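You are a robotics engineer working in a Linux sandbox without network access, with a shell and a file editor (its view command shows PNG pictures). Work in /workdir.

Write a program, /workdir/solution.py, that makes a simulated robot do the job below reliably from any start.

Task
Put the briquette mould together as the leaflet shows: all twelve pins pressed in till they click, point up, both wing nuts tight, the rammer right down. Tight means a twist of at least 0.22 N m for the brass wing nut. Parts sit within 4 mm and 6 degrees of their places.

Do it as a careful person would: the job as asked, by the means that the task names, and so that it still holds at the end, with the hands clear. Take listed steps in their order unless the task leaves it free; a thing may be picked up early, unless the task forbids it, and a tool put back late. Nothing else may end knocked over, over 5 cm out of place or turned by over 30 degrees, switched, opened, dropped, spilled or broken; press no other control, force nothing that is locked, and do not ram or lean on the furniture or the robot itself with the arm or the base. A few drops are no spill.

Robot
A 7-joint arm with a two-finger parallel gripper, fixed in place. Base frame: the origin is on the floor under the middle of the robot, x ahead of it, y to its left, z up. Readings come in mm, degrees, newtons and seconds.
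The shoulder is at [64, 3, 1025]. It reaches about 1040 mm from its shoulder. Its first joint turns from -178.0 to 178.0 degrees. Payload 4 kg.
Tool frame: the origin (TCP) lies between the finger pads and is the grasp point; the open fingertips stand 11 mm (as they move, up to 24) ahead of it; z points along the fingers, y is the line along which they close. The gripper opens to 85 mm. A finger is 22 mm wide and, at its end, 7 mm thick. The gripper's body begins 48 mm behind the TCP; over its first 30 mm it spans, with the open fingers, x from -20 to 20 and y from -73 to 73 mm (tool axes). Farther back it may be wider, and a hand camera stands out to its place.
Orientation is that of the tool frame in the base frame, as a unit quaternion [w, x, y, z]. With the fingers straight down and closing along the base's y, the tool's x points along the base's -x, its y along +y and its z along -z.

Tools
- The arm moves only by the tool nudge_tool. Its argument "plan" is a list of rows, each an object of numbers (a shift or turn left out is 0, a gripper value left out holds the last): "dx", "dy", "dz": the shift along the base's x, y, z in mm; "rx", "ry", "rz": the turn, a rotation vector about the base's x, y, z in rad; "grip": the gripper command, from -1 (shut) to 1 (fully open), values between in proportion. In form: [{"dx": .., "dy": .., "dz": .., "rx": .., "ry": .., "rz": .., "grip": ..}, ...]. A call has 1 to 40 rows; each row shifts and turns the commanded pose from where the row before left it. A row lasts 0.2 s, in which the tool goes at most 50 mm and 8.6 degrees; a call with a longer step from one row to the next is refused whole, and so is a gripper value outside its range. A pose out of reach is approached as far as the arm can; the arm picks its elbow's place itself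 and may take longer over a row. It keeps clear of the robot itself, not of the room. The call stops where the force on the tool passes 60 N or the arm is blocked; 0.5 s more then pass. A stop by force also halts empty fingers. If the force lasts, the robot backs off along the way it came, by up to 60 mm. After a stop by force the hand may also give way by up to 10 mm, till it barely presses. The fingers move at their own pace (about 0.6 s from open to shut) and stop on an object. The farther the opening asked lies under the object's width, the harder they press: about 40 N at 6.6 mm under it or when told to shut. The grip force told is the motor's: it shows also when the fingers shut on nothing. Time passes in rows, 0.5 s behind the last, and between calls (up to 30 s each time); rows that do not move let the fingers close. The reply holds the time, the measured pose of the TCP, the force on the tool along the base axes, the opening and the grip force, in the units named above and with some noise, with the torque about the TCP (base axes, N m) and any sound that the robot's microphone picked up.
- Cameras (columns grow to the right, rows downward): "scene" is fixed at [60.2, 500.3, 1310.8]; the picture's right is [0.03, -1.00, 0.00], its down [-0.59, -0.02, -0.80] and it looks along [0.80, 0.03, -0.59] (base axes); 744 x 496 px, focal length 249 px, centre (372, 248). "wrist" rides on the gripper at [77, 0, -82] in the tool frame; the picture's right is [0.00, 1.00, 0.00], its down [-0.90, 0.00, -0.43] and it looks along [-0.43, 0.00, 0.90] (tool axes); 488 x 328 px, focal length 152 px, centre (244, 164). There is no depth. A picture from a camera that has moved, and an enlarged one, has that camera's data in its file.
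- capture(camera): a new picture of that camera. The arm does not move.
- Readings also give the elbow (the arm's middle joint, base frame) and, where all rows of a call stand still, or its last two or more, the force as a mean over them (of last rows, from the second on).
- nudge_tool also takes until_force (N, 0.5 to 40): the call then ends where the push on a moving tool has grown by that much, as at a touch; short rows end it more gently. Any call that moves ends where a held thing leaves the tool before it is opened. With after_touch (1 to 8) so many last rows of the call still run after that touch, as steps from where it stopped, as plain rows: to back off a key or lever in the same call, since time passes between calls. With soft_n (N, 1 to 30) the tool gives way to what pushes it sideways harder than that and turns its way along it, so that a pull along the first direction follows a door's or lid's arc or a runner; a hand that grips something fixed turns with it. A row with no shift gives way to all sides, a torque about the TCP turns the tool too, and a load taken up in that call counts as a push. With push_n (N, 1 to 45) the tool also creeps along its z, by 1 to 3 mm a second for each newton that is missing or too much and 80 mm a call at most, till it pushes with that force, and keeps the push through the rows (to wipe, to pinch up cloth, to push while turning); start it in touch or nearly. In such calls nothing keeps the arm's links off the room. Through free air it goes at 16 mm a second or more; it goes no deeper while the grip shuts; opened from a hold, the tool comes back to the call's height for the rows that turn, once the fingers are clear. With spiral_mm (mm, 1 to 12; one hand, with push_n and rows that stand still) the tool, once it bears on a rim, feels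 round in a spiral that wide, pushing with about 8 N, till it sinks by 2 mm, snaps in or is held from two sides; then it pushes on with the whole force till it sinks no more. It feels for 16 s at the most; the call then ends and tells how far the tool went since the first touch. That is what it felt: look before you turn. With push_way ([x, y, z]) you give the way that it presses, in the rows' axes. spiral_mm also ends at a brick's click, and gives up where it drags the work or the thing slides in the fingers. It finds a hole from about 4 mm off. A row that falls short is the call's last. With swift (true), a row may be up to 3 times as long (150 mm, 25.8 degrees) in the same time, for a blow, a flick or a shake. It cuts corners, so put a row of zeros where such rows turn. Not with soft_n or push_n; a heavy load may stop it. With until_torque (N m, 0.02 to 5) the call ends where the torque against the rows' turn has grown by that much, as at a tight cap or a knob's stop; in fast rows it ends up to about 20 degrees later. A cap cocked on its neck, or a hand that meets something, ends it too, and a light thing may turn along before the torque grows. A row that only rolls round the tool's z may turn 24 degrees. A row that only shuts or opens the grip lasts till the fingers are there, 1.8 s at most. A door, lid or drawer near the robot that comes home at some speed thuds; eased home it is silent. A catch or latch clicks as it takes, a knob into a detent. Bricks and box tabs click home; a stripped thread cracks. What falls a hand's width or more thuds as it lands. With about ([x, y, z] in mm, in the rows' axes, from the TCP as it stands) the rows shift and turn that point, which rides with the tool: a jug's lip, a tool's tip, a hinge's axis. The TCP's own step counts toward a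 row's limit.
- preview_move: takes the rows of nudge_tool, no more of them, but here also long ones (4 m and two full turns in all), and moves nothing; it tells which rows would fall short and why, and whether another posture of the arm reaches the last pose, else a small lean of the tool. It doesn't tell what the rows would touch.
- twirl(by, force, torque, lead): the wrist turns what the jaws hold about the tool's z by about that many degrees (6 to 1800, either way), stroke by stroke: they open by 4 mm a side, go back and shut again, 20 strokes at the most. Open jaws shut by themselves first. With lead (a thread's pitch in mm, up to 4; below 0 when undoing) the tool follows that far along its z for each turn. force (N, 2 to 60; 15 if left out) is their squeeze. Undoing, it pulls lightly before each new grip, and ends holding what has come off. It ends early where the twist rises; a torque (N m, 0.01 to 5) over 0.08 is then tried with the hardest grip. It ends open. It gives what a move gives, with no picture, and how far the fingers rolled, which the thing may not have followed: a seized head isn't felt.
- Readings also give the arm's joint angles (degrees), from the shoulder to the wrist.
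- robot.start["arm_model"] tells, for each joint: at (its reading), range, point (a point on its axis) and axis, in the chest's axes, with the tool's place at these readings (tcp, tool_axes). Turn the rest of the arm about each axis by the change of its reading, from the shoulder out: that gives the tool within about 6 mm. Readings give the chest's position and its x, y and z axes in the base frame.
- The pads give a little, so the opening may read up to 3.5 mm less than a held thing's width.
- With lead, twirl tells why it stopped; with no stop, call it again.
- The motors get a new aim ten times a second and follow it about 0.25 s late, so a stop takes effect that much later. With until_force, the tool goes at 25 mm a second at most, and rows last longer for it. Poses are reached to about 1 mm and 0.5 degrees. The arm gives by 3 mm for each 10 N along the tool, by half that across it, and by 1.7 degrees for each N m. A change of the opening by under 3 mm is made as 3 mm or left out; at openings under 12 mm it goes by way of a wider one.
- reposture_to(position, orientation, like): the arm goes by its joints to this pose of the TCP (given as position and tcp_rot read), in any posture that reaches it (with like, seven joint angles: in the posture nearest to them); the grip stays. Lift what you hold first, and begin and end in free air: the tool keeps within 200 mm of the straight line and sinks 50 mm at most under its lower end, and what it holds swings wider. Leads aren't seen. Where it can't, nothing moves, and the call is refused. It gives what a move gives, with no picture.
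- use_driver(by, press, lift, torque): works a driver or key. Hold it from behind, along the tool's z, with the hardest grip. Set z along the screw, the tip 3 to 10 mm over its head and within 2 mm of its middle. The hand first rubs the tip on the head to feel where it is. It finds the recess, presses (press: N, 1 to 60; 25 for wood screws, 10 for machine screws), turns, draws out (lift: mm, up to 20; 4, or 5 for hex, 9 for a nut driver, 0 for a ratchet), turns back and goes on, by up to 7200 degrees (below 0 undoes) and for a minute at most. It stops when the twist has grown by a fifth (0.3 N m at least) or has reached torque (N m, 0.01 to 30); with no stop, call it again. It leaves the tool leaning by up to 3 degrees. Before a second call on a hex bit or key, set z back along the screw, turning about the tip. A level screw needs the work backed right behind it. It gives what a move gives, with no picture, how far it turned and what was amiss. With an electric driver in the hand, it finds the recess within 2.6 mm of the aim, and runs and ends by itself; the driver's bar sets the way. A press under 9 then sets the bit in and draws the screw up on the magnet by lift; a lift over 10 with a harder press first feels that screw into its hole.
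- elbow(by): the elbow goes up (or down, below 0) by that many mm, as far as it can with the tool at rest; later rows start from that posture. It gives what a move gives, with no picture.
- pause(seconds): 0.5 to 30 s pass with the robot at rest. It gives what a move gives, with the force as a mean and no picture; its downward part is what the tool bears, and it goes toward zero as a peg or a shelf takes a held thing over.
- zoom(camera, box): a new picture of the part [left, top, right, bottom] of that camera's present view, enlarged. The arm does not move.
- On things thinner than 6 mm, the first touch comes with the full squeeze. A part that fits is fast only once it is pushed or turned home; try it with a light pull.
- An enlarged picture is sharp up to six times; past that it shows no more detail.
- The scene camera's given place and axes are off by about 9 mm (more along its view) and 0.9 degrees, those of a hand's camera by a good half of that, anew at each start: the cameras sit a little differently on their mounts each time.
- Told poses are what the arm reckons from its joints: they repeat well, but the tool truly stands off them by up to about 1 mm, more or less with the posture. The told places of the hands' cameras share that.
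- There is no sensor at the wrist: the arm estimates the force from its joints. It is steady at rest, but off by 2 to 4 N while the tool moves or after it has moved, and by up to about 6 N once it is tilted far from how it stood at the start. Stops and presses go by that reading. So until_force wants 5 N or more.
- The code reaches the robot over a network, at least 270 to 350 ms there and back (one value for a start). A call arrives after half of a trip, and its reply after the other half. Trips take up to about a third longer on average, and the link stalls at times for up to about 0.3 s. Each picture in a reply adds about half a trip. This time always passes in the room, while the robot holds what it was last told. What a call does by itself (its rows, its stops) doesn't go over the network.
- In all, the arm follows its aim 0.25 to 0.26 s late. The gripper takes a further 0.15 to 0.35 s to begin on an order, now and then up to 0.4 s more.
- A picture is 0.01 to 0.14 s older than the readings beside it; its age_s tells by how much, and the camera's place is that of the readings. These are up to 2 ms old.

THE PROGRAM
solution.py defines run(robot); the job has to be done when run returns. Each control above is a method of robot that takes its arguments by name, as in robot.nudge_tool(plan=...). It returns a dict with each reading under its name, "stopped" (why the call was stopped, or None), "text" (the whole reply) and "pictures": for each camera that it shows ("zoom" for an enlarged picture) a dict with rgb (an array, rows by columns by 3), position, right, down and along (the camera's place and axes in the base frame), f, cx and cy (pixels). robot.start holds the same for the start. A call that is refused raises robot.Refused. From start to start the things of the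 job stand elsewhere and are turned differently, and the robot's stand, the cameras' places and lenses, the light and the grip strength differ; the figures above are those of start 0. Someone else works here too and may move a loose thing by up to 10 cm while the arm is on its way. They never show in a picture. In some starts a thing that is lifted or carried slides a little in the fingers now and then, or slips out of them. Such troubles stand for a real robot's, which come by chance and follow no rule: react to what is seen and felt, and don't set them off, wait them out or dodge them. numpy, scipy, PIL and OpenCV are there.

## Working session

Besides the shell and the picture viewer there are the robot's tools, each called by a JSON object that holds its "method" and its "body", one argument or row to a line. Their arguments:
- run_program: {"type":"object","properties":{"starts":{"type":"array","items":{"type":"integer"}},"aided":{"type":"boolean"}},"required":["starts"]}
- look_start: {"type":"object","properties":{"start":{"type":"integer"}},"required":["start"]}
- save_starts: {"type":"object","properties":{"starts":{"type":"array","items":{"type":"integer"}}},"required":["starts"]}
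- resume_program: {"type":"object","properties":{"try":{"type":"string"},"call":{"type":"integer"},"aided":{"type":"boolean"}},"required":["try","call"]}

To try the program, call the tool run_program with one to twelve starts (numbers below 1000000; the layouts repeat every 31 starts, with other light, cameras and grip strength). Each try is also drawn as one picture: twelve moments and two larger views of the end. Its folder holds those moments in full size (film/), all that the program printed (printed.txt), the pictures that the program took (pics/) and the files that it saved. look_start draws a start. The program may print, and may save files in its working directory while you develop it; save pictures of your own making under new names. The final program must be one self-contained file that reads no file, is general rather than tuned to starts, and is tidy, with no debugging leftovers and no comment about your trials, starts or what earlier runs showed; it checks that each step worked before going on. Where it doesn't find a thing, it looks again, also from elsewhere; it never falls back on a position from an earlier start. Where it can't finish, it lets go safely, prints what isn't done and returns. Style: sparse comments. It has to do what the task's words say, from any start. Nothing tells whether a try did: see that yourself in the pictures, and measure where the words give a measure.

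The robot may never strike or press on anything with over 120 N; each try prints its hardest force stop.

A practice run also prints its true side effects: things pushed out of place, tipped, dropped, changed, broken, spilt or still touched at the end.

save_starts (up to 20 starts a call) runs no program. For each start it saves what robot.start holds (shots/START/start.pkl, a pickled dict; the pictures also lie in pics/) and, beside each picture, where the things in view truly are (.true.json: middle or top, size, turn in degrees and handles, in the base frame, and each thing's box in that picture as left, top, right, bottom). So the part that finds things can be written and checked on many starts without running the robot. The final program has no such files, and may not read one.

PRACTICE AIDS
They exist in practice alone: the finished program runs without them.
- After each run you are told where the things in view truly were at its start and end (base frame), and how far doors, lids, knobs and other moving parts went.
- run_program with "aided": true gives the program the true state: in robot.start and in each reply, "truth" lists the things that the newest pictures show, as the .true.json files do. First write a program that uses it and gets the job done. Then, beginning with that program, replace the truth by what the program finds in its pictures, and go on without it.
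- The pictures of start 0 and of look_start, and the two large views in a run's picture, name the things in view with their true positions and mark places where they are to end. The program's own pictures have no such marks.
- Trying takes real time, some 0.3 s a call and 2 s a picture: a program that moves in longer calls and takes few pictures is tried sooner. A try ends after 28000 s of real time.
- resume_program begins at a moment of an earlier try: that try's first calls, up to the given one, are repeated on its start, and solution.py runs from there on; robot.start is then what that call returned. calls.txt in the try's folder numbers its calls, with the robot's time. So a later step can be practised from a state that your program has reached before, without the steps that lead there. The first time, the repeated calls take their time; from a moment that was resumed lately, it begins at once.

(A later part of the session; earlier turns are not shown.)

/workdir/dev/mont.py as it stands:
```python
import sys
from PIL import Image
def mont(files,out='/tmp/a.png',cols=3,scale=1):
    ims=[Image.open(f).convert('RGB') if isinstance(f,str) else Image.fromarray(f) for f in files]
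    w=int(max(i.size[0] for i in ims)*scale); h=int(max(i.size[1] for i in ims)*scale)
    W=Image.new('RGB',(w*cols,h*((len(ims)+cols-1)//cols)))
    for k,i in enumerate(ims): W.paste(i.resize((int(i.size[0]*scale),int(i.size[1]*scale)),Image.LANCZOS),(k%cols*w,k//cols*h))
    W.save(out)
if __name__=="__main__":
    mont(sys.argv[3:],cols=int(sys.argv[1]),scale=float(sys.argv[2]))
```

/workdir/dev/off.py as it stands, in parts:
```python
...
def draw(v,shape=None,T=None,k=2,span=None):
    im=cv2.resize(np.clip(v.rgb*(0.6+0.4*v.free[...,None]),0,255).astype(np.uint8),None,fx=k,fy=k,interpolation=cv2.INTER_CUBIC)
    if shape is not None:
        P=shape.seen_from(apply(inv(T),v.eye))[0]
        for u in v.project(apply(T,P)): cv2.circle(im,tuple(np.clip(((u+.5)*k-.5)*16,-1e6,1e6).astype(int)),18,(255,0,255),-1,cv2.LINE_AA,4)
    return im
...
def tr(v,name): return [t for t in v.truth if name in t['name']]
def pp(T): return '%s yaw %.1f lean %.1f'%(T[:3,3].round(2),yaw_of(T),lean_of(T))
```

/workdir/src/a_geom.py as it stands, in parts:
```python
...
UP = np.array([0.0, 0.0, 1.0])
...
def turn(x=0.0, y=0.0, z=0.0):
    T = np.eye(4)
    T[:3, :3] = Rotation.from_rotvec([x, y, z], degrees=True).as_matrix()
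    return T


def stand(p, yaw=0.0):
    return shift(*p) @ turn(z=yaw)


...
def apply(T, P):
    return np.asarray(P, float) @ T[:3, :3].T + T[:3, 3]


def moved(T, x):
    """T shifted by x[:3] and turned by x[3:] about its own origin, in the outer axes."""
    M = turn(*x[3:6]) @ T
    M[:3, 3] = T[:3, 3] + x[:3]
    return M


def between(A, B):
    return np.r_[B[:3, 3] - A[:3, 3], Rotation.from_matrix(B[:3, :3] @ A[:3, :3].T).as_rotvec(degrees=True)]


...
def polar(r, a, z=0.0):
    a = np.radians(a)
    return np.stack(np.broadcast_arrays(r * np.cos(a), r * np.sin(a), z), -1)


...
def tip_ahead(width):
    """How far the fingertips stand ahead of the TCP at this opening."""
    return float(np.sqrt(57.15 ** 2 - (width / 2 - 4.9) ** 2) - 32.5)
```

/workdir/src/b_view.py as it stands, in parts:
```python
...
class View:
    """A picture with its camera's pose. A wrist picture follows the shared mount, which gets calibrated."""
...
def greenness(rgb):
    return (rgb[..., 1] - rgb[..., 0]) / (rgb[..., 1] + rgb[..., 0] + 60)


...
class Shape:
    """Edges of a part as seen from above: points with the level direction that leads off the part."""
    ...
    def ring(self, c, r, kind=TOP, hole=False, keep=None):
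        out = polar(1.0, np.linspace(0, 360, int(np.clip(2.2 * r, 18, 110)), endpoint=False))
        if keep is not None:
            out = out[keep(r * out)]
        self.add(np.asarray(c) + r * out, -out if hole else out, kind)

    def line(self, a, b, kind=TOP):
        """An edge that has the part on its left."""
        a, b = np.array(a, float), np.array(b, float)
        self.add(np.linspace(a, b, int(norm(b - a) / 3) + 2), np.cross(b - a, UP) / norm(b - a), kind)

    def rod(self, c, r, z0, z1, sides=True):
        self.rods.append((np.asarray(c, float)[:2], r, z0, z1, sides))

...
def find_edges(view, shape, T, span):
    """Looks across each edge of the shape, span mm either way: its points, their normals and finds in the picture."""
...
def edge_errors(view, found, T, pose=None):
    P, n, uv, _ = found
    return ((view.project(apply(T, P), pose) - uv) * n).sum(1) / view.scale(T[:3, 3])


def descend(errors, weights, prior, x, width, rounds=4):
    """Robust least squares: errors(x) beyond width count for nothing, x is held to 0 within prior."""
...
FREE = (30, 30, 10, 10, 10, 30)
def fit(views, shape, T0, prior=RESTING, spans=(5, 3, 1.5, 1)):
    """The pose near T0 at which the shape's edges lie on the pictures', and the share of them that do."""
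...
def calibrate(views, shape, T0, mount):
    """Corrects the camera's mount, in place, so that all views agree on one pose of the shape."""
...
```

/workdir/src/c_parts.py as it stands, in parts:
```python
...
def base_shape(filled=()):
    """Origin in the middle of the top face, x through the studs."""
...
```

{"method": "run_program", "body": {
  "starts": [0,2,3,5,6,8,9,11,14,16,17,19],
  "aided": true
}}

```text
start 0: the program ran to its end; ended at 90 s after 44 calls; force stops 0; side effects: none; picture: runs/009_start0/film.png
truly, at the start (base frame, mm): briquette lifter middle [725.0, 237.0, 767.0], turned -45.0 degrees; mould barrel middle [924.0, 195.0, 784.0], turned -51.0 degrees; coal rammer middle [517.0, 704.0, 805.0], turned -73.0 degrees; core pin middle [322.0, 562.0, 789.0], turned -45.0 degrees; core pin middle [353.0, 531.0, 789.0], turned -45.0 degrees; core pin middle [384.0, 500.0, 789.0], turned -45.0 degrees; core pin middle [415.0, 469.0, 789.0], turned -45.0 degrees; core pin middle [357.0, 598.0, 789.0], turned -45.0 degrees; core pin middle [388.0, 567.0, 789.0], turned -45.0 degrees; core pin middle [419.0, 535.0, 789.0], turned -45.0 degrees; core pin middle [450.0, 504.0, 789.0], turned -45.0 degrees; core pin middle [392.0, 633.0, 789.0], turned -45.0 degrees; core pin middle [423.0, 602.0, 789.0], turned -45.0 degrees; core pin middle [454.0, 571.0, 789.0], turned -45.0 degrees; core pin middle [486.0, 540.0, 789.0], turned -45.0 degrees; brass wing nut middle [751.0, 35.0, 746.0], turned 120.0 degrees
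truly, at the end (base frame, mm): briquette lifter middle [725.0, 237.0, 767.0], turned -45.0 degrees; mould barrel middle [924.0, 195.0, 784.0], turned -51.0 degrees; coal rammer middle [517.0, 704.0, 805.0], turned -73.0 degrees; core pin middle [322.0, 562.0, 789.0], turned -45.0 degrees; core pin middle [353.0, 531.0, 789.0], turned -45.0 degrees; core pin middle [384.0, 500.0, 789.0], turned -45.0 degrees; core pin middle [415.0, 469.0, 789.0], turned -45.0 degrees; core pin middle [357.0, 598.0, 789.0], turned -45.0 degrees; core pin middle [388.0, 567.0, 789.0], turned -45.0 degrees; core pin middle [419.0, 535.0, 789.0], turned -45.0 degrees; core pin middle [450.0, 504.0, 789.0], turned -45.0 degrees; core pin middle [392.0, 633.0, 789.0], turned -45.0 degrees; core pin middle [423.0, 602.0, 789.0], turned -45.0 degrees; core pin middle [454.0, 571.0, 789.0], turned -45.0 degrees; core pin middle [486.0, 540.0, 789.0], turned -45.0 degrees; brass wing nut middle [751.0, 35.0, 746.0], turned 120.0 degrees

start 2: the program ran to its end; ended at 88 s after 44 calls; force stops 0; side effects: none; picture: runs/009_start2/film.png
truly, at the start (base frame, mm): briquette lifter middle [654.0, 237.0, 767.0], turned -45.0 degrees; mould barrel middle [848.0, 248.0, 784.0], turned -45.0 degrees; coal rammer middle [443.0, 639.0, 805.0], turned -110.0 degrees; core pin middle [251.0, 562.0, 789.0], turned -45.0 degrees; core pin middle [282.0, 531.0, 789.0], turned -45.0 degrees; core pin middle [313.0, 500.0, 789.0], turned -45.0 degrees; core pin middle [344.0, 469.0, 789.0], turned -45.0 degrees; core pin middle [286.0, 598.0, 789.0], turned -45.0 degrees; core pin middle [317.0, 567.0, 789.0], turned -45.0 degrees; core pin middle [348.0, 535.0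, 789.0], turned -45.0 degrees; core pin middle [380.0, 504.0, 789.0], turned -45.0 degrees; core pin middle [321.0, 633.0, 789.0], turned -45.0 degrees; core pin middle [353.0, 602.0, 789.0], turned -45.0 degrees; core pin middle [384.0, 571.0, 789.0], turned -45.0 degrees; core pin middle [415.0, 540.0, 789.0], turned -45.0 degrees; brass wing nut middle [733.0, 89.0, 755.0], turned 106.0 degrees
truly, at the end (base frame, mm): briquette lifter middle [654.0, 237.0, 767.0], turned -45.0 degrees; mould barrel middle [848.0, 248.0, 784.0], turned -45.0 degrees; coal rammer middle [443.0, 639.0, 805.0], turned -110.0 degrees; core pin middle [251.0, 562.0, 789.0], turned -45.0 degrees; core pin middle [282.0, 531.0, 789.0], turned -45.0 degrees; core pin middle [313.0, 500.0, 789.0], turned -45.0 degrees; core pin middle [344.0, 469.0, 789.0], turned -45.0 degrees; core pin middle [286.0, 598.0, 789.0], turned -45.0 degrees; core pin middle [317.0, 567.0, 789.0], turned -45.0 degrees; core pin middle [348.0, 535.0, 789.0], turned -45.0 degrees; core pin middle [380.0, 504.0, 789.0], turned -45.0 degrees; core pin middle [321.0, 633.0, 789.0], turned -45.0 degrees; core pin middle [353.0, 602.0, 789.0], turned -45.0 degrees; core pin middle [384.0, 571.0, 789.0], turned -45.0 degrees; core pin middle [415.0, 540.0, 789.0], turned -45.0 degrees; brass wing nut middle [734.0, 87.0, 755.0], turned 106.0 degrees

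start 3: the program ran to its end; ended at 86 s after 44 calls; force stops 0; side effects: none; picture: runs/009_start3/film.png
truly, at the start (base frame, mm): briquette lifter middle [654.0, 166.0, 767.0], turned -45.0 degrees; mould barrel middle [864.0, 130.0, 784.0], turned 128.0 degrees; coal rammer middle [495.0, 573.0, 805.0], turned 14.0 degrees; core pin middle [251.0, 492.0, 789.0], turned -45.0 degrees; core pin middle [282.0, 460.0, 789.0], turned -45.0 degrees; core pin middle [313.0, 429.0, 789.0], turned -45.0 degrees; core pin middle [344.0, 398.0, 789.0], turned -45.0 degrees; core pin middle [286.0, 527.0, 789.0], turned -45.0 degrees; core pin middle [317.0, 496.0, 789.0], turned -45.0 degrees; core pin middle [348.0, 465.0, 789.0], turned -45.0 degrees; core pin middle [380.0, 434.0, 789.0], turned -45.0 degrees; core pin middle [322.0, 562.0, 789.0], turned -45.0 degrees; core pin middle [353.0, 531.0, 789.0], turned -45.0 degrees; core pin middle [384.0, 500.0, 789.0], turned -45.0 degrees; core pin middle [415.0, 469.0, 789.0], turned -45.0 degrees; brass wing nut middle [777.0, -24.0, 755.0], turned -134.0 degrees
truly, at the end (base frame, mm): briquette lifter middle [654.0, 166.0, 767.0], turned -45.0 degrees; mould barrel middle [864.0, 130.0, 784.0], turned 128.0 degrees; coal rammer middle [495.0, 573.0, 805.0], turned 14.0 degrees; core pin middle [251.0, 492.0, 789.0], turned -45.0 degrees; core pin middle [282.0, 460.0, 789.0], turned -45.0 degrees; core pin middle [313.0, 429.0, 789.0], turned -45.0 degrees; core pin middle [344.0, 398.0, 789.0], turned -45.0 degrees; core pin middle [286.0, 527.0, 789.0], turned -45.0 degrees; core pin middle [317.0, 496.0, 789.0], turned -45.0 degrees; core pin middle [348.0, 465.0, 789.0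], turned -45.0 degrees; core pin middle [380.0, 434.0, 789.0], turned -45.0 degrees; core pin middle [322.0, 562.0, 789.0], turned -45.0 degrees; core pin middle [353.0, 531.0, 789.0], turned -45.0 degrees; core pin middle [384.0, 500.0, 789.0], turned -45.0 degrees; core pin middle [415.0, 469.0, 789.0], turned -45.0 degrees; brass wing nut middle [775.0, -26.0, 755.0], turned -134.0 degrees

start 5: the program ran to its end; ended at 86 s after 44 calls; force stops 0; side effects: none; picture: runs/009_start5/film.png
truly, at the start (base frame, mm): briquette lifter middle [689.0, 272.0, 767.0], turned -45.0 degrees; mould barrel middle [926.0, 188.0, 784.0], turned 51.0 degrees; coal rammer middle [505.0, 673.0, 805.0], turned 163.0 degrees; core pin middle [286.0, 598.0, 789.0], turned -45.0 degrees; core pin middle [317.0, 566.0, 789.0], turned -45.0 degrees; core pin middle [349.0, 535.0, 789.0], turned -45.0 degrees; core pin middle [380.0, 504.0, 789.0], turned -45.0 degrees; core pin middle [322.0, 633.0, 789.0], turned -45.0 degrees; core pin middle [353.0, 602.0, 789.0], turned -45.0 degrees; core pin middle [384.0, 571.0, 789.0], turned -45.0 degrees; core pin middle [415.0, 540.0, 789.0], turned -45.0 degrees; core pin middle [357.0, 668.0, 789.0], turned -45.0 degrees; core pin middle [388.0, 637.0, 789.0], turned -45.0 degrees; core pin middle [419.0, 606.0, 789.0], turned -45.0 degrees; core pin middle [450.0, 575.0, 789.0], turned -45.0 degrees; brass wing nut middle [770.0, 121.0, 755.0], turned 13.0 degrees
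truly, at the end (base frame, mm): briquette lifter middle [689.0, 272.0, 767.0], turned -45.0 degrees; mould barrel middle [926.0, 188.0, 784.0], turned 51.0 degrees; coal rammer middle [505.0, 673.0, 805.0], turned 163.0 degrees; core pin middle [286.0, 598.0, 789.0], turned -45.0 degrees; core pin middle [317.0, 566.0, 789.0], turned -45.0 degrees; core pin middle [349.0, 535.0, 789.0], turned -45.0 degrees; core pin middle [380.0, 504.0, 789.0], turned -45.0 degrees; core pin middle [322.0, 633.0, 789.0], turned -45.0 degrees; core pin middle [353.0, 602.0, 789.0], turned -45.0 degrees; core pin middle [384.0, 571.0, 789.0], turned -45.0 degrees; core pin middle [415.0, 540.0, 789.0], turned -45.0 degrees; core pin middle [357.0, 668.0, 789.0], turned -45.0 degrees; core pin middle [388.0, 637.0, 789.0], turned -45.0 degrees; core pin middle [419.0, 606.0, 789.0], turned -45.0 degrees; core pin middle [450.0, 575.0, 789.0], turned -45.0 degrees; brass wing nut middle [768.0, 120.0, 755.0], turned 13.0 degrees

start 6: the program ran to its end; ended at 86 s after 44 calls; force stops 0; side effects: none; picture: runs/009_start6/film.png
truly, at the start (base frame, mm): briquette lifter middle [548.0, 204.0, 767.0], turned -138.0 degrees; mould barrel middle [791.0, 230.0, 784.0], turned -146.0 degrees; coal rammer middle [389.0, 659.0, 805.0], turned -9.0 degrees; core pin middle [180.0, 562.0, 789.0], turned -45.0 degrees; core pin middle [211.0, 531.0, 789.0], turned -45.0 degrees; core pin middle [243.0, 500.0, 789.0], turned -45.0 degrees; core pin middle [274.0, 469.0, 789.0], turned -45.0 degrees; core pin middle [216.0, 598.0, 789.0], turned -45.0 degrees; core pin middle [247.0, 566.0, 789.0], turned -45.0 degrees; core pin middle [278.0, 535.0,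 789.0], turned -45.0 degrees; core pin middle [309.0, 504.0, 789.0], turned -45.0 degrees; core pin middle [251.0, 633.0, 789.0], turned -45.0 degrees; core pin middle [282.0, 602.0, 789.0], turned -45.0 degrees; core pin middle [313.0, 571.0, 789.0], turned -45.0 degrees; core pin middle [344.0, 540.0, 789.0], turned -45.0 degrees; brass wing nut middle [626.0, 83.0, 755.0], turned -157.0 degrees
truly, at the end (base frame, mm): briquette lifter middle [548.0, 204.0, 767.0], turned -138.0 degrees; mould barrel middle [791.0, 230.0, 784.0], turned -146.0 degrees; coal rammer middle [389.0, 659.0, 805.0], turned -9.0 degrees; core pin middle [180.0, 562.0, 789.0], turned -45.0 degrees; core pin middle [211.0, 531.0, 789.0], turned -45.0 degrees; core pin middle [243.0, 500.0, 789.0], turned -45.0 degrees; core pin middle [274.0, 469.0, 789.0], turned -45.0 degrees; core pin middle [216.0, 598.0, 789.0], turned -45.0 degrees; core pin middle [247.0, 566.0, 789.0], turned -45.0 degrees; core pin middle [278.0, 535.0, 789.0], turned -45.0 degrees; core pin middle [309.0, 504.0, 789.0], turned -45.0 degrees; core pin middle [251.0, 633.0, 789.0], turned -45.0 degrees; core pin middle [282.0, 602.0, 789.0], turned -45.0 degrees; core pin middle [313.0, 571.0, 789.0], turned -45.0 degrees; core pin middle [344.0, 540.0, 789.0], turned -45.0 degrees; brass wing nut middle [623.0, 82.0, 755.0], turned -157.0 degrees

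start 8: the program ran to its end; ended at 91 s after 44 calls; force stops 0; side effects: none; picture: runs/009_start8/film.png
truly, at the start (base frame, mm): briquette lifter middle [738.0, 184.0, 767.0], turned 34.0 degrees; mould barrel middle [1020.0, 150.0, 784.0], turned -38.0 degrees; coal rammer middle [601.0, 626.0, 805.0], turned -96.0 degrees; core pin middle [357.0, 527.0, 789.0], turned -45.0 degrees; core pin middle [388.0, 496.0, 789.0], turned -45.0 degrees; core pin middle [419.0, 465.0, 789.0], turned -45.0 degrees; core pin middle [450.0, 434.0, 789.0], turned -45.0 degrees; core pin middle [392.0, 562.0, 789.0], turned -45.0 degrees; core pin middle [423.0, 531.0, 789.0], turned -45.0 degrees; core pin middle [454.0, 500.0, 789.0], turned -45.0 degrees; core pin middle [486.0, 469.0, 789.0], turned -45.0 degrees; core pin middle [428.0, 598.0, 789.0], turned -45.0 degrees; core pin middle [459.0, 567.0, 789.0], turned -45.0 degrees; core pin middle [490.0, 535.0, 789.0], turned -45.0 degrees; core pin middle [521.0, 504.0, 789.0], turned -45.0 degrees; brass wing nut middle [811.0, -12.0, 745.0], turned 112.0 degrees
truly, at the end (base frame, mm): briquette lifter middle [738.0, 184.0, 767.0], turned 34.0 degrees; mould barrel middle [1020.0, 150.0, 784.0], turned -38.0 degrees; coal rammer middle [602.0, 626.0, 805.0], turned -96.0 degrees; core pin middle [357.0, 527.0, 789.0], turned -45.0 degrees; core pin middle [388.0, 496.0, 789.0], turned -45.0 degrees; core pin middle [419.0, 465.0, 789.0], turned -45.0 degrees; core pin middle [450.0, 434.0, 789.0], turned -45.0 degrees; core pin middle [392.0, 562.0, 789.0], turned -45.0 degrees; core pin middle [423.0, 531.0, 789.0], turned -45.0 degrees; core pin middle [454.0, 500.0,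 789.0], turned -45.0 degrees; core pin middle [486.0, 469.0, 789.0], turned -45.0 degrees; core pin middle [428.0, 598.0, 789.0], turned -45.0 degrees; core pin middle [459.0, 567.0, 789.0], turned -45.0 degrees; core pin middle [490.0, 535.0, 789.0], turned -45.0 degrees; core pin middle [521.0, 504.0, 789.0], turned -45.0 degrees; brass wing nut middle [811.0, -12.0, 745.0], turned 112.0 degrees

start 9: the program ran to its end; ended at 92 s after 44 calls; force stops 0; side effects: none; picture: runs/009_start9/film.png
truly, at the start (base frame, mm): briquette lifter middle [654.0, 237.0, 767.0], turned -45.0 degrees; mould barrel middle [848.0, 248.0, 784.0], turned -45.0 degrees; coal rammer middle [449.0, 685.0, 805.0], turned -121.0 degrees; core pin middle [251.0, 562.0, 789.0], turned -45.0 degrees; core pin middle [282.0, 531.0, 789.0], turned -45.0 degrees; core pin middle [313.0, 500.0, 789.0], turned -45.0 degrees; core pin middle [344.0, 469.0, 789.0], turned -45.0 degrees; core pin middle [286.0, 598.0, 789.0], turned -45.0 degrees; core pin middle [317.0, 567.0, 789.0], turned -45.0 degrees; core pin middle [348.0, 535.0, 789.0], turned -45.0 degrees; core pin middle [380.0, 504.0, 789.0], turned -45.0 degrees; core pin middle [321.0, 633.0, 789.0], turned -45.0 degrees; core pin middle [353.0, 602.0, 789.0], turned -45.0 degrees; core pin middle [384.0, 571.0, 789.0], turned -45.0 degrees; core pin middle [415.0, 540.0, 789.0], turned -45.0 degrees; brass wing nut middle [665.0, 31.0, 743.0], turned 98.0 degrees
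truly, at the end (base frame, mm): briquette lifter middle [654.0, 237.0, 767.0], turned -45.0 degrees; mould barrel middle [848.0, 248.0, 784.0], turned -45.0 degrees; coal rammer middle [449.0, 685.0, 805.0], turned -121.0 degrees; core pin middle [251.0, 562.0, 789.0], turned -45.0 degrees; core pin middle [282.0, 531.0, 789.0], turned -45.0 degrees; core pin middle [313.0, 500.0, 789.0], turned -45.0 degrees; core pin middle [344.0, 469.0, 789.0], turned -45.0 degrees; core pin middle [286.0, 598.0, 789.0], turned -45.0 degrees; core pin middle [317.0, 567.0, 789.0], turned -45.0 degrees; core pin middle [348.0, 535.0, 789.0], turned -45.0 degrees; core pin middle [380.0, 504.0, 789.0], turned -45.0 degrees; core pin middle [321.0, 633.0, 789.0], turned -45.0 degrees; core pin middle [353.0, 602.0, 789.0], turned -45.0 degrees; core pin middle [384.0, 571.0, 789.0], turned -45.0 degrees; core pin middle [415.0, 540.0, 789.0], turned -45.0 degrees; brass wing nut middle [665.0, 31.0, 743.0], turned 98.0 degrees

start 11: the program ran to its end; ended at 87 s after 44 calls; force stops 0; side effects: none; picture: runs/009_start11/film.png
truly, at the start (base frame, mm): briquette lifter middle [595.0, 182.0, 767.0], turned 58.0 degrees; mould barrel middle [860.0, 206.0, 784.0], turned -39.0 degrees; coal rammer middle [389.0, 646.0, 805.0], turned 146.0 degrees; core pin middle [215.0, 527.0, 789.0], turned -45.0 degrees; core pin middle [247.0, 496.0, 789.0], turned -45.0 degrees; core pin middle [278.0, 465.0, 789.0], turned -45.0 degrees; core pin middle [309.0, 434.0, 789.0], turned -45.0 degrees; core pin middle [251.0, 562.0, 789.0], turned -45.0 degrees; core pin middle [282.0, 531.0, 789.0], turned -45.0 degrees; core pin middle [313.0, 500.0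, 789.0], turned -45.0 degrees; core pin middle [344.0, 469.0, 789.0], turned -45.0 degrees; core pin middle [286.0, 598.0, 789.0], turned -45.0 degrees; core pin middle [317.0, 567.0, 789.0], turned -45.0 degrees; core pin middle [348.0, 535.0, 789.0], turned -45.0 degrees; core pin middle [380.0, 504.0, 789.0], turned -45.0 degrees; brass wing nut middle [665.0, 28.0, 755.0], turned 151.0 degrees
truly, at the end (base frame, mm): briquette lifter middle [595.0, 182.0, 767.0], turned 58.0 degrees; mould barrel middle [860.0, 206.0, 784.0], turned -39.0 degrees; coal rammer middle [389.0, 646.0, 805.0], turned 146.0 degrees; core pin middle [215.0, 527.0, 789.0], turned -45.0 degrees; core pin middle [247.0, 496.0, 789.0], turned -45.0 degrees; core pin middle [278.0, 465.0, 789.0], turned -45.0 degrees; core pin middle [309.0, 434.0, 789.0], turned -45.0 degrees; core pin middle [251.0, 562.0, 789.0], turned -45.0 degrees; core pin middle [282.0, 531.0, 789.0], turned -45.0 degrees; core pin middle [313.0, 500.0, 789.0], turned -45.0 degrees; core pin middle [344.0, 469.0, 789.0], turned -45.0 degrees; core pin middle [286.0, 598.0, 789.0], turned -45.0 degrees; core pin middle [317.0, 567.0, 789.0], turned -45.0 degrees; core pin middle [348.0, 535.0, 789.0], turned -45.0 degrees; core pin middle [380.0, 504.0, 789.0], turned -45.0 degrees; brass wing nut middle [662.0, 29.0, 755.0], turned 151.0 degrees

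start 14: the program ran to its end; ended at 90 s after 44 calls; force stops 0; side effects: none; picture: runs/009_start14/film.png
truly, at the start (base frame, mm): briquette lifter middle [544.0, 173.0, 767.0], turned -149.0 degrees; mould barrel middle [778.0, 247.0, 784.0], turned -45.0 degrees; coal rammer middle [402.0, 639.0, 805.0], turned 67.0 degrees; core pin middle [180.0, 562.0, 789.0], turned -45.0 degrees; core pin middle [211.0, 531.0, 789.0], turned -45.0 degrees; core pin middle [243.0, 500.0, 789.0], turned -45.0 degrees; core pin middle [274.0, 469.0, 789.0], turned -45.0 degrees; core pin middle [216.0, 598.0, 789.0], turned -45.0 degrees; core pin middle [247.0, 566.0, 789.0], turned -45.0 degrees; core pin middle [278.0, 535.0, 789.0], turned -45.0 degrees; core pin middle [309.0, 504.0, 789.0], turned -45.0 degrees; core pin middle [251.0, 633.0, 789.0], turned -45.0 degrees; core pin middle [282.0, 602.0, 789.0], turned -45.0 degrees; core pin middle [313.0, 571.0, 789.0], turned -45.0 degrees; core pin middle [344.0, 540.0, 789.0], turned -45.0 degrees; brass wing nut middle [731.0, 60.0, 755.0], turned -120.0 degrees
truly, at the end (base frame, mm): briquette lifter middle [544.0, 173.0, 767.0], turned -149.0 degrees; mould barrel middle [778.0, 247.0, 784.0], turned -45.0 degrees; coal rammer middle [402.0, 639.0, 805.0], turned 67.0 degrees; core pin middle [180.0, 562.0, 789.0], turned -45.0 degrees; core pin middle [211.0, 531.0, 789.0], turned -45.0 degrees; core pin middle [243.0, 500.0, 789.0], turned -45.0 degrees; core pin middle [274.0, 469.0, 789.0], turned -45.0 degrees; core pin middle [216.0, 598.0, 789.0], turned -45.0 degrees; core pin middle [247.0, 566.0, 789.0], turned -45.0 degrees; core pin middle [278.0, 535.0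, 789.0], turned -45.0 degrees; core pin middle [309.0, 504.0, 789.0], turned -45.0 degrees; core pin middle [251.0, 633.0, 789.0], turned -45.0 degrees; core pin middle [282.0, 602.0, 789.0], turned -45.0 degrees; core pin middle [313.0, 571.0, 789.0], turned -45.0 degrees; core pin middle [344.0, 540.0, 789.0], turned -45.0 degrees; brass wing nut middle [730.0, 58.0, 755.0], turned -120.0 degrees

start 16: the program ran to its end; ended at 86 s after 44 calls; force stops 0; side effects: none; picture: runs/009_start16/film.png
truly, at the start (base frame, mm): briquette lifter middle [583.0, 308.0, 767.0], turned -45.0 degrees; mould barrel middle [778.0, 319.0, 784.0], turned -45.0 degrees; coal rammer middle [372.0, 774.0, 805.0], turned -165.0 degrees; core pin middle [180.0, 633.0, 789.0], turned -45.0 degrees; core pin middle [211.0, 602.0, 789.0], turned -45.0 degrees; core pin middle [242.0, 571.0, 789.0], turned -45.0 degrees; core pin middle [273.0, 540.0, 789.0], turned -45.0 degrees; core pin middle [215.0, 668.0, 789.0], turned -45.0 degrees; core pin middle [247.0, 637.0, 789.0], turned -45.0 degrees; core pin middle [278.0, 606.0, 789.0], turned -45.0 degrees; core pin middle [309.0, 575.0, 789.0], turned -45.0 degrees; core pin middle [251.0, 704.0, 789.0], turned -45.0 degrees; core pin middle [282.0, 673.0, 789.0], turned -45.0 degrees; core pin middle [313.0, 641.0, 789.0], turned -45.0 degrees; core pin middle [344.0, 610.0, 789.0], turned -45.0 degrees; brass wing nut middle [575.0, 133.0, 743.0], turned 96.0 degrees
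truly, at the end (base frame, mm): briquette lifter middle [583.0, 308.0, 767.0], turned -45.0 degrees; mould barrel middle [778.0, 319.0, 784.0], turned -45.0 degrees; coal rammer middle [372.0, 774.0, 805.0], turned -165.0 degrees; core pin middle [180.0, 633.0, 789.0], turned -45.0 degrees; core pin middle [211.0, 602.0, 789.0], turned -45.0 degrees; core pin middle [242.0, 571.0, 789.0], turned -45.0 degrees; core pin middle [273.0, 540.0, 789.0], turned -45.0 degrees; core pin middle [215.0, 668.0, 789.0], turned -45.0 degrees; core pin middle [247.0, 637.0, 789.0], turned -45.0 degrees; core pin middle [278.0, 606.0, 789.0], turned -45.0 degrees; core pin middle [309.0, 575.0, 789.0], turned -45.0 degrees; core pin middle [251.0, 704.0, 789.0], turned -45.0 degrees; core pin middle [282.0, 673.0, 789.0], turned -45.0 degrees; core pin middle [313.0, 641.0, 789.0], turned -45.0 degrees; core pin middle [344.0, 610.0, 789.0], turned -45.0 degrees; brass wing nut middle [575.0, 133.0, 743.0], turned 96.0 degrees

start 17: the program ran to its end; ended at 87 s after 44 calls; force stops 0; side effects: none; picture: runs/009_start17/film.png
truly, at the start (base frame, mm): briquette lifter middle [643.0, 233.0, 767.0], turned -135.0 degrees; mould barrel middle [837.0, 181.0, 784.0], turned 35.0 degrees; coal rammer middle [458.0, 618.0, 805.0], turned 168.0 degrees; core pin middle [215.0, 527.0, 789.0], turned -45.0 degrees; core pin middle [247.0, 496.0, 789.0], turned -45.0 degrees; core pin middle [278.0, 465.0, 789.0], turned -45.0 degrees; core pin middle [309.0, 434.0, 789.0], turned -45.0 degrees; core pin middle [251.0, 562.0, 789.0], turned -45.0 degrees; core pin middle [282.0, 531.0, 789.0], turned -45.0 degrees; core pin middle [313.0, 500.0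, 789.0], turned -45.0 degrees; core pin middle [344.0, 469.0, 789.0], turned -45.0 degrees; core pin middle [286.0, 598.0, 789.0], turned -45.0 degrees; core pin middle [317.0, 567.0, 789.0], turned -45.0 degrees; core pin middle [348.0, 535.0, 789.0], turned -45.0 degrees; core pin middle [380.0, 504.0, 789.0], turned -45.0 degrees; brass wing nut middle [600.0, 43.0, 743.0], turned 5.0 degrees
truly, at the end (base frame, mm): briquette lifter middle [643.0, 233.0, 767.0], turned -135.0 degrees; mould barrel middle [837.0, 181.0, 784.0], turned 35.0 degrees; coal rammer middle [458.0, 618.0, 805.0], turned 168.0 degrees; core pin middle [215.0, 527.0, 789.0], turned -45.0 degrees; core pin middle [247.0, 496.0, 789.0], turned -45.0 degrees; core pin middle [278.0, 465.0, 789.0], turned -45.0 degrees; core pin middle [309.0, 434.0, 789.0], turned -45.0 degrees; core pin middle [251.0, 562.0, 789.0], turned -45.0 degrees; core pin middle [282.0, 531.0, 789.0], turned -45.0 degrees; core pin middle [313.0, 500.0, 789.0], turned -45.0 degrees; core pin middle [344.0, 469.0, 789.0], turned -45.0 degrees; core pin middle [286.0, 598.0, 789.0], turned -45.0 degrees; core pin middle [317.0, 567.0, 789.0], turned -45.0 degrees; core pin middle [348.0, 535.0, 789.0], turned -45.0 degrees; core pin middle [380.0, 504.0, 789.0], turned -45.0 degrees; brass wing nut middle [600.0, 43.0, 743.0], turned 5.0 degrees

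start 19: the program ran to its end; ended at 89 s after 44 calls; force stops 0; side effects: none; picture: runs/009_start19/film.png
truly, at the start (base frame, mm): briquette lifter middle [760.0, 202.0, 767.0], turned -45.0 degrees; mould barrel middle [955.0, 213.0, 784.0], turned -45.0 degrees; coal rammer middle [592.0, 732.0, 801.0], turned 44.0 degrees; core pin middle [357.0, 527.0, 789.0], turned -45.0 degrees; core pin middle [388.0, 496.0, 789.0], turned -45.0 degrees; core pin middle [419.0, 465.0, 789.0], turned -45.0 degrees; core pin middle [450.0, 434.0, 789.0], turned -45.0 degrees; core pin middle [392.0, 562.0, 789.0], turned -45.0 degrees; core pin middle [423.0, 531.0, 789.0], turned -45.0 degrees; core pin middle [454.0, 500.0, 789.0], turned -45.0 degrees; core pin middle [486.0, 469.0, 789.0], turned -45.0 degrees; core pin middle [428.0, 598.0, 789.0], turned -45.0 degrees; core pin middle [459.0, 567.0, 789.0], turned -45.0 degrees; core pin middle [490.0, 535.0, 789.0], turned -45.0 degrees; core pin middle [521.0, 504.0, 789.0], turned -45.0 degrees; brass wing nut middle [763.0, 20.0, 743.0], turned -109.0 degrees
truly, at the end (base frame, mm): briquette lifter middle [760.0, 202.0, 767.0], turned -45.0 degrees; mould barrel middle [955.0, 213.0, 784.0], turned -45.0 degrees; coal rammer middle [592.0, 732.0, 801.0], turned 44.0 degrees; core pin middle [357.0, 527.0, 789.0], turned -45.0 degrees; core pin middle [388.0, 496.0, 789.0], turned -45.0 degrees; core pin middle [419.0, 465.0, 789.0], turned -45.0 degrees; core pin middle [450.0, 434.0, 789.0], turned -45.0 degrees; core pin middle [392.0, 562.0, 789.0], turned -45.0 degrees; core pin middle [423.0, 531.0, 789.0], turned -45.0 degrees; core pin middle [454.0, 500.0,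 789.0], turned -45.0 degrees; core pin middle [486.0, 469.0, 789.0], turned -45.0 degrees; core pin middle [428.0, 598.0, 789.0], turned -45.0 degrees; core pin middle [459.0, 567.0, 789.0], turned -45.0 degrees; core pin middle [490.0, 535.0, 789.0], turned -45.0 degrees; core pin middle [521.0, 504.0, 789.0], turned -45.0 degrees; brass wing nut middle [763.0, 20.0, 743.0], turned -109.0 degrees
```

```bash
cd /workdir && cat >> dev/off.py <<'EOF'
def load(d,logged=True):
    D=pickle.load(open(d+'/log.pkl','rb')); V=[]; mount=D['views'][0]['mount'].copy()
    for l in D['views']:
        p=dict(l['pic']); p['rgb']=cv2.imdecode(p['rgb'],1); v=View(p,l['tool'],l['mount'] if logged else mount,l['width']); v.tag=l['tag']; v.truth=l['truth']; v.n=l['n']; v.width=l['width']; V.append(v)
    return V,mount,D
SURVEY=['runs/009_start%d'%s for s in (0,2,3,5,6,8,9,11,14,16,17,19)]
EOF
cat > /tmp/t1.py <<'EOF'
exec(open('/workdir/dev/off.py').read())
def outline(X,Y,d,tint):
    s=Shape(tint)
    for side in (0,180):
        R=turn(z=side); s.rod(apply(R,[80,0,0]),4.5,0,93,sides=False)
        for z,kind in ((-d,s.FAR),(-20,s.NEAR)):
            s.line(*apply(R,[[X,6-Y,z],[X,Y-6,z]]),kind); s.line(*apply(R,[[X-6,Y,z],[6-X,Y,z]]),kind)
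    return s
ims=[]
lin=lambda c:(c[...,1]-c[...,0])/300
for d in SURVEY[:8]:
  V,mount,D=load(d,False); C=[v for v in V if v.tag=='cal']; T=D['state']['B']; told=mount.copy()
  b=np.array([v.told[:3,3]-(v.tool@told)[:3,3] for v in V]); 
  T,q=calibrate(C,base_shape(),T,mount); print(d[9:],'touch',D['state']['touch'],'b sd',b.std(0),'truth',D['state']['B'][:2,3])
  for tint in (greenness,lin,None):
    sh=outline(98,63.5,.5,tint); m1=mount.copy()
    found=[find_edges(v,sh,T,1.5) for v in C]; w=np.concatenate([f[3] for f in found])
    def err(y):
        out=[]
        for v,f in zip(C,found):
            P=f[0].copy(); ix=abs(P[:,0])>97.9; far=P[:,2]>-5
            P[:,0]+=np.sign(P[:,0])*ix*y[12]; P[:,1]+=np.sign(P[:,1])*(~ix)*np.where(far,y[13],y[15]); P[:,2]+=far*y[14]
            out.append(edge_errors(v,(P,)+f[1:],moved(T,y[:6]),v.tool@moved(m1,y[6:12])))
        return np.concatenate(out)
    x=np.zeros(16)
    for wd in (3,1,.6): x=descend(err,w,(50,50,50,.05,.05,30,9,9,.01,2,2,2,5,5,5,5),x,wd)
    e=err(x); print('   ',pp(moved(T,x[:6])),between(told,moved(m1,x[6:12])),'dims',x[12:]+[98,63.5,-.5,63.5],'rms %.3f'%(1.48*np.median(abs(e[w>.5]))))
  if len(ims)<12: ims+=[draw(v,None,T,1) for v in C[:6]]
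mont(ims[:6],cols=3)
EOF
python /tmp/t1.py
```

```text
start0 touch 790.8 b sd [0.84 0.88 0.33] truth [572.23 389.14]
    [572.56 389.04 761.22] yaw -44.5 lean 0.0 [-0.41 -2.34 -0.12 -0.22 -0.43 -0.34] dims [99.85 64.61 -3.74 63.99] rms 0.123
    [572.56 389.1  763.26] yaw -44.7 lean 0.0 [-0.71 -1.97 -0.12 -0.21 -0.33 -0.12] dims [99.65 64.57 -5.03 64.48] rms 0.149
    [572.56 389.29 759.52] yaw -44.6 lean 0.0 [ 0.67 -1.63 -0.12 -0.1  -0.45 -0.18] dims [100.12  64.72  -2.54  65.1 ] rms 0.132
start2 touch 790.9 b sd [0.55 0.59 0.18] truth [501.48 389.14]
    [501.63 389.43 769.88] yaw -45.9 lean 0.0 [ 3.06  1.16 -0.16 -0.51 -0.73  0.82] dims [99.89 64.65 -2.34 64.26] rms 0.112
    [501.62 389.53 771.9 ] yaw -46.0 lean 0.0 [ 2.66  1.27 -0.16 -0.51 -0.62  0.89] dims [99.86 64.73 -3.92 64.74] rms 0.118
    [501.49 389.72 774.19] yaw -45.7 lean 0.0 [ 2.01  0.82 -0.16 -0.5  -0.51  0.58] dims [99.41 64.52 -5.8  64.67] rms 0.215
start3 touch 791.1 b sd [0.77 0.71 0.17] truth [501.56 318.39]
    [501.21 318.47 757.44] yaw -44.3 lean 0.0 [ 8.63  4.56 -0.05 -0.31 -0.09 -0.56] dims [99.68 64.39 -2.   63.62] rms 0.192
    [501.28 318.5  758.93] yaw -44.2 lean 0.0 [ 8.46  4.61 -0.05 -0.28 -0.03 -0.64] dims [99.52 64.39 -2.65 64.15] rms 0.153
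    [501.19 318.7  759.27] yaw -44.1 lean 0.0 [ 8.23  4.9  -0.05 -0.18  0.04 -0.77] dims [99.46 64.33 -2.91 64.37] rms 0.111
start5 touch 790.8 b sd [0.67 0.72 0.38] truth [536.98 424.39]
    [537.46 423.66 771.  ] yaw -45.8 lean 0.0 [-6.28 -5.32 -0.19 -0.11 -0.1   0.97] dims [99.53 64.38 -0.02 63.99] rms 0.144
    [537.44 423.72 771.71] yaw -45.8 lean 0.0 [-6.27 -5.33 -0.19 -0.12 -0.05  0.96] dims [99.59 64.55 -0.4  64.52] rms 0.111
    [537.46 423.82 773.9 ] yaw -45.4 lean 0.0 [-6.76 -6.05 -0.19 -0.18  0.04  0.59] dims [99.2  64.16 -1.96 64.5 ] rms 0.071
start6 touch 791.4 b sd [0.72 0.61 0.24] truth [430.98 389.06]
    [431.19 389.46 764.02] yaw -44.5 lean 0.0 [-4.13  3.77 -0.11  0.32  0.13 -0.56] dims [99.83 64.51  0.49 64.15] rms 0.159
    [431.13 389.54 764.57] yaw -44.5 lean 0.0 [-4.17  3.74 -0.11  0.3   0.17 -0.52] dims [99.78 64.61  0.32 64.6 ] rms 0.134
    [431.05 389.72 767.94] yaw -44.8 lean 0.0 [-4.98  4.04 -0.11  0.3   0.31 -0.27] dims [99.37 64.34 -2.43 64.5 ] rms 0.147
start8 touch 790.9 b sd [0.71 0.66 0.27] truth [607.56 353.81]
    [607.92 353.82 780.79] yaw -44.9 lean 0.0 [ 0.49  1.55 -0.13 -0.36 -0.23  0.  ] dims [99.53 64.38 -3.4  63.9 ] rms 0.140
    [607.99 353.85 782.4 ] yaw -44.6 lean 0.0 [ 0.37  1.43 -0.13 -0.3  -0.15 -0.33] dims [99.6  64.54 -4.81 64.43] rms 0.155
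    [607.86 354.07 781.45] yaw -44.6 lean 0.0 [ 0.81  2.09 -0.13 -0.16 -0.19 -0.35] dims [99.65 64.63 -4.29 64.69] rms 0.131
start9 touch 790.7 b sd [0.67 0.78 0.31] truth [501.48 389.14]
    [501.55 387.99 766.51] yaw -44.8 lean 0.0 [ 8.52 -1.52 -0.19  0.19  0.11  0.38] dims [99.77 64.56 -0.94 63.62] rms 0.136
    [501.54 388.11 766.44] yaw -44.6 lean 0.0 [ 8.39 -1.81 -0.19  0.19  0.17  0.16] dims [99.88 64.71 -0.61 64.13] rms 0.111
    [501.38 388.24 766.53] yaw -44.9 lean 0.0 [ 8.07 -1.92 -0.19  0.09  0.22  0.44] dims [99.02 64.17  0.76 64.28] rms 0.204
start11 touch 790.9 b sd [0.76 0.72 0.27] truth [466.14 353.81]
    [466.53 353.39 772.38] yaw -44.8 lean 0.0 [ 5.72  3.94 -0.16 -0.16 -0.37 -0.27] dims [100.    64.66  -4.16  64.09] rms 0.136
    [466.56 353.44 774.17] yaw -44.9 lean 0.0 [ 5.28  4.05 -0.16 -0.15 -0.25 -0.22] dims [99.81 64.69 -5.37 64.55] rms 0.158
    [466.39 353.61 774.76] yaw -44.8 lean 0.0 [ 4.97  4.22 -0.16 -0.11 -0.22 -0.23] dims [99.45 64.53 -5.41 64.57] rms 0.209
```

View /tmp/a.png

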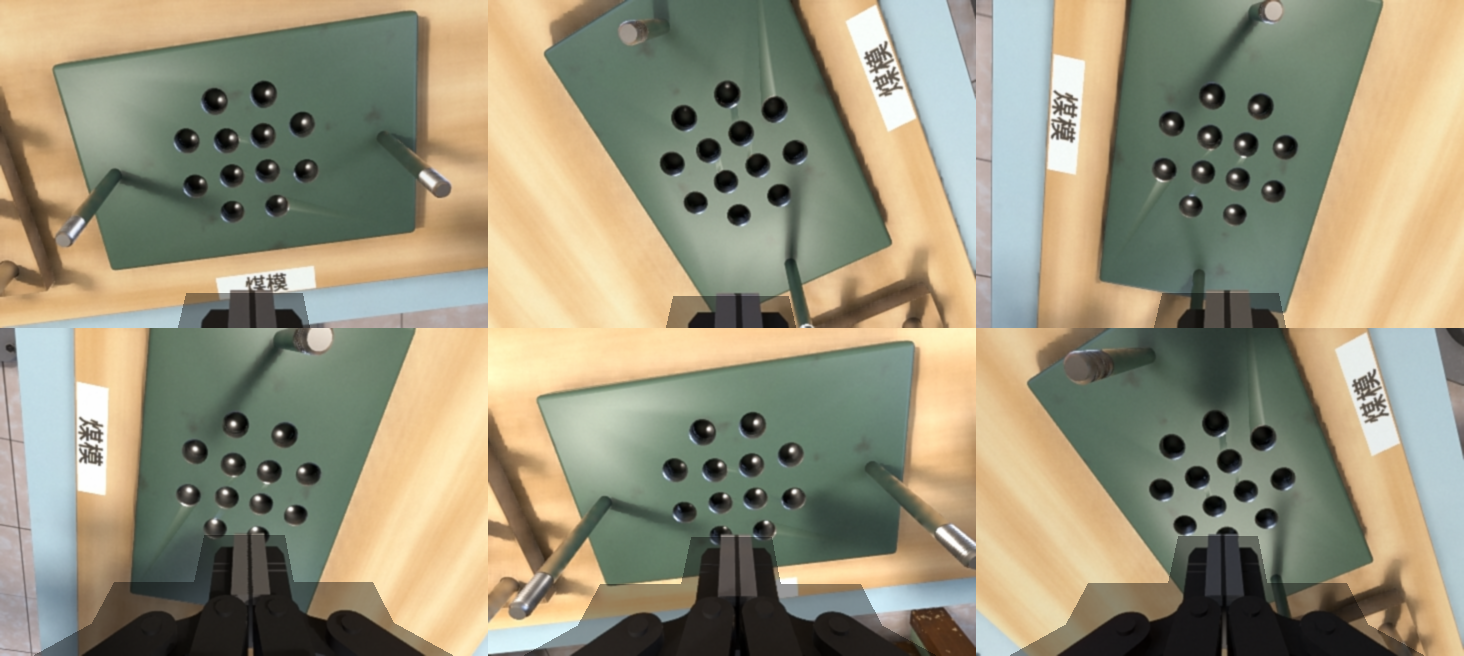

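```bash
cd /workdir && cat > src/c_parts.py <<'EOF'
# ---------------------------------------------------------------- the parts

HOLES = np.r_[polar(15.0, 45 + 90 * np.arange(4)), polar(36.0, 22.5 + 45 * np.arange(8))]
BASE_THICK, STUD_AT, STUD_TOP = 20.0, 80.0, 93.0
PIN_LENGTH, PIN_DEPTH = 85.0, 16.0
LIFTER_THICK, POST_AT, POST_TOP = 4.0, 75.0, 40.0
BARREL_HIGH, BARREL_WALL = 75.0, 53.5
RAMMER_HIGH, KNOB_AT = 116.0, 104.0


def base_shape(pins=(), barrel=False):
    """Origin in the middle of the top face, x through the studs."""
    s = Shape(greenness)
    for k in pins:
        s.rod(HOLES[k], 7.0, 0, PIN_LENGTH - PIN_DEPTH, sides=False)
    if barrel:
        s.rod((0, 0), 57.0, 0, LIFTER_THICK + BARREL_HIGH, sides=False)
    for side in (0, 180):
        R = turn(z=side)
        s.rod(apply(R, [STUD_AT, 0, 0]), 4.5, 0, STUD_TOP, sides=False)
        for z, kind in ((-2.2, s.FAR), (-BASE_THICK, s.NEAR)):
            s.line(*apply(R, [[99.7, -59, z], [99.7, 59, z]]), kind)
            s.line(*apply(R, [[94, 64.5, z], [-94, 64.5, z]]), kind)
    return s


def lifter_shape():
    """Origin under the middle, y through the posts."""
    s = Shape()
    for c in HOLES:
        s.ring(c + LIFTER_THICK * UP, 6.75, hole=True)
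    for z, kind in ((LIFTER_THICK, s.FAR), (0, s.NEAR)):
        s.ring([0, 0, z], 59.0, kind, keep=lambda P: abs(P[:, 0]) > 15)
        for side in (0, 180):
            corners = apply(turn(z=side), [[13, 61, z], [13, 86, z], [-13, 86, z], [-13, 61, z]])
            for a, b in zip(corners, corners[1:]):
                s.line(a, b, kind)
    for y in (-POST_AT, POST_AT):
        s.rod((0, y), 7.5, LIFTER_THICK, POST_TOP)
    return s


def barrel_shape():
    """Origin under the middle, x through the ears."""
    s = Shape(redness)
    top = BARREL_HIGH
    s.ring([0, 0, top], 55.0, s.FAR, keep=lambda P: abs(P[:, 1]) > 16)
    s.ring([0, 0, 0], 55.0, s.NEAR, keep=lambda P: abs(P[:, 1]) > 16)
    s.ring([0, 0, top], 52.0, s.FAR, hole=True)
    for side in (0, 180):
        R = turn(z=side)
        s.ring(apply(R, [STUD_AT, 0, top]), 5.5, s.FAR, hole=True)
        s.ring(apply(R, [STUD_AT, 0, top - 3]), 5.5, s.NEAR, hole=True)
        for z, kind in ((top, s.FAR), (top - 3, s.NEAR)):
            corners = apply(R, [[57, -13.5, z], [93, -13.5, z], [93, 13.5, z], [57, 13.5, z]])
            for a, b in zip(corners, corners[1:]):
                s.line(a, b, kind)
    s.rod((0, 0), 55.0, 0, top - 3.5)
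    return s


def rammer_shape():
    """Origin under the middle of its plate."""
    s = Shape()
    for c in HOLES:
        s.ring(c + 10 * UP, 6.75, hole=True)
    s.ring([0, 0, 10], 50.0, s.FAR)
    s.ring([0, 0, 0], 50.0, s.NEAR)
    s.rod((0, 0), 6.0, 10, 94)
    s.rod((0, 0), 16.5, 96, 112, sides=False)
    return s


EOF
sed -i 's|    return (rgb\[..., 1\] - rgb\[..., 0\]) / (rgb\[..., 1\] + rgb\[..., 0\] + 60)|    return (rgb[..., 1] - rgb[..., 0]) / 300|' src/b_view.py
cat >> dev/off.py <<'EOF'
def survey(d):
    V,mount,D=load(d,False); C=[v for v in V if v.tag=='cal']; T=D['state']['B']; sh=base_shape()
    T,q=calibrate(C,sh,T,mount); dz=D['state']['touch']-tip_ahead(0)-T[2,3]; mount[2,3]-=dz; T[2,3]+=dz
    C+=[v for v in V if v.tag in('over','area','rack')][:4]; T,q=calibrate(C,sh,T,mount)
    dz=D['state']['touch']-tip_ahead(0)-T[2,3]; mount[2,3]-=dz; T[2,3]+=dz
    G={}
    for v in V: G.setdefault(v.tag,[]).append(v)
    return G,T,q
def tpose(v,name,z=747):
    t=tr(v,name)[0]; return stand(t['centre'][:2]+[z],t['yaw'])
EOF
cat > /tmp/t1.py <<'EOF'
exec(open('/workdir/dev/off.py').read())
ims=[]
for d in SURVEY[:12]:
    G,B,q=survey(d); o=[d[9:],pp(B),round(q,2)]
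    for nm,sh in (('lifter',lifter_shape()),('barrel',barrel_shape()),('rammer',rammer_shape())):
        T0=tpose(G[nm][0],nm); T,q=fit(G[nm],sh,T0,FREE); o+=[nm[0],between(T0,T).round(1),round(q,2)]
        if d.endswith('t6'): ims+=[draw(v,sh,T,2)[60:600,150:830] for v in G[nm]]
    print(*o)
mont(ims,cols=3)
EOF
python /tmp/t1.py
```

```text
start0 [572.58 389.03 766.36] yaw -44.9 lean 0.0 0.89 l [-0.4  0.   0.1 -0.2  0.2  0.2] 0.72 b [ 0.1  0.6 -2.5  0.4  0.6 -0.2] 0.68 r [ 0.3  0.4 -0.5  0.6  0.5  0.8] 0.69
start2 [501.66 389.52 766.46] yaw -44.9 lean 0.0 0.88 l [-0.1  0.5 -0.5 -0.2 -0.   0.2] 0.74 b [ 0.8  1.1 -2.3  0.5 -0.   0.2] 0.7 r [0.5 0.3 0.1 0.3 0.4 0.7] 0.7
start3 [501.26 318.43 766.66] yaw -44.9 lean 0.0 0.76 l [-0.5  0.9  0.2 -0.7  0.6  0.1] 0.67 b [ 0.1  1.9 -2.1  0.1  0.3  0.5] 0.69 r [-0.8  0.3  0.7 -0.9  0.7 -0.7] 0.55
start5 [537.49 423.76 766.36] yaw -45.0 lean 0.0 0.88 l [-0.  -0.2 -0.2 -0.2  0.3  0.1] 0.75 b [ 0.8  0.5 -2.5  0.8 -0.1  0.1] 0.76 r [ 1.1 -0.2 -0.1  0.2  0.3  0.3] 0.68
start6 [431.23 389.52 766.96] yaw -45.0 lean 0.0 0.85 l [-0.1  0.7  0.9 -0.3 -0.3  0.3] 0.61 b [-0.7  0.9 -2.5  0.3  1.   0.1] 0.78 r [ 0.5  1.3 -0.2  0.7  0.5  0.7] 0.62
start8 [608.03 353.78 766.46] yaw -45.0 lean 0.0 0.9 l [ 0.1  0.3 -0.1 -0.5  0.   0.1] 0.56 b [ 1.1  0.9 -1.4  0.3 -0.3  0. ] 0.63 r [ 0.8  0.3 -1.1 -0.2  0.   0.3] 0.58
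start9 [501.57 388.09 766.26] yaw -45.1 lean 0.0 0.83 l [-0.5 -0.6 -0.1 -1.   0.7  0.1] 0.68 b [ 0.9  0.1 -2.3  0.2  0.1 -0. ] 0.66 r [ 0.8 -0.5 -2.   0.5  0.4  0.2] 0.64
start11 [466.54 353.4  766.46] yaw -44.9 lean 0.0 0.87 l [-0.5 -0.1  0.  -0.3  0.1  0. ] 0.65 b [ 0.9  0.8 -1.7  0.2  0.   0.2] 0.77 r [ 0.7  0.4 -0.6  0.2  0.4  0.1] 0.58
start14 [431.35 388.63 766.36] yaw -45.1 lean 0.0 0.85 l [ 0.4 -0.7  0.3 -0.5  0.1 -0.3] 0.66 b [ 0.7  0.5 -1.6  0.5 -0.2  0. ] 0.73 r [ 1.5 -0.7 -1.   0.1  0.4  0. ] 0.64
start16 [430.61 458.98 766.16] yaw -45.0 lean 0.0 0.86 l [-0.5 -0.5 -0.7 -0.7  0.7  0.1] 0.73 b [-0.9  0.  -3.1  0.4  0.2  0.1] 0.75 r [ 0.9  0.1 -1.3  0.2  0.5 -0.3] 0.7
start17 [466.48 353.45 766.66] yaw -45.0 lean 0.0 0.88 l [-0.3 -0.4  0.4 -0.1 -0.3  0. ] 0.65 b [-0.3  0.4 -2.4  0.3  0.5 -0.4] 0.8 r [ 1.   0.5 -0.8  0.2  0.1 -0.5] 0.62
start19 [607.92 353.25 766.46] yaw -45.0 lean 0.0 0.89 l [ 0.  -0.6  0.3 -0.4  0.4  0.1] 0.72 b [ 0.2 -0.1 -1.9  0.2  0.  -0.1] 0.68 r [ 4.   1.4 -6.8 -0.3  1.  -0.8] 0.22
```

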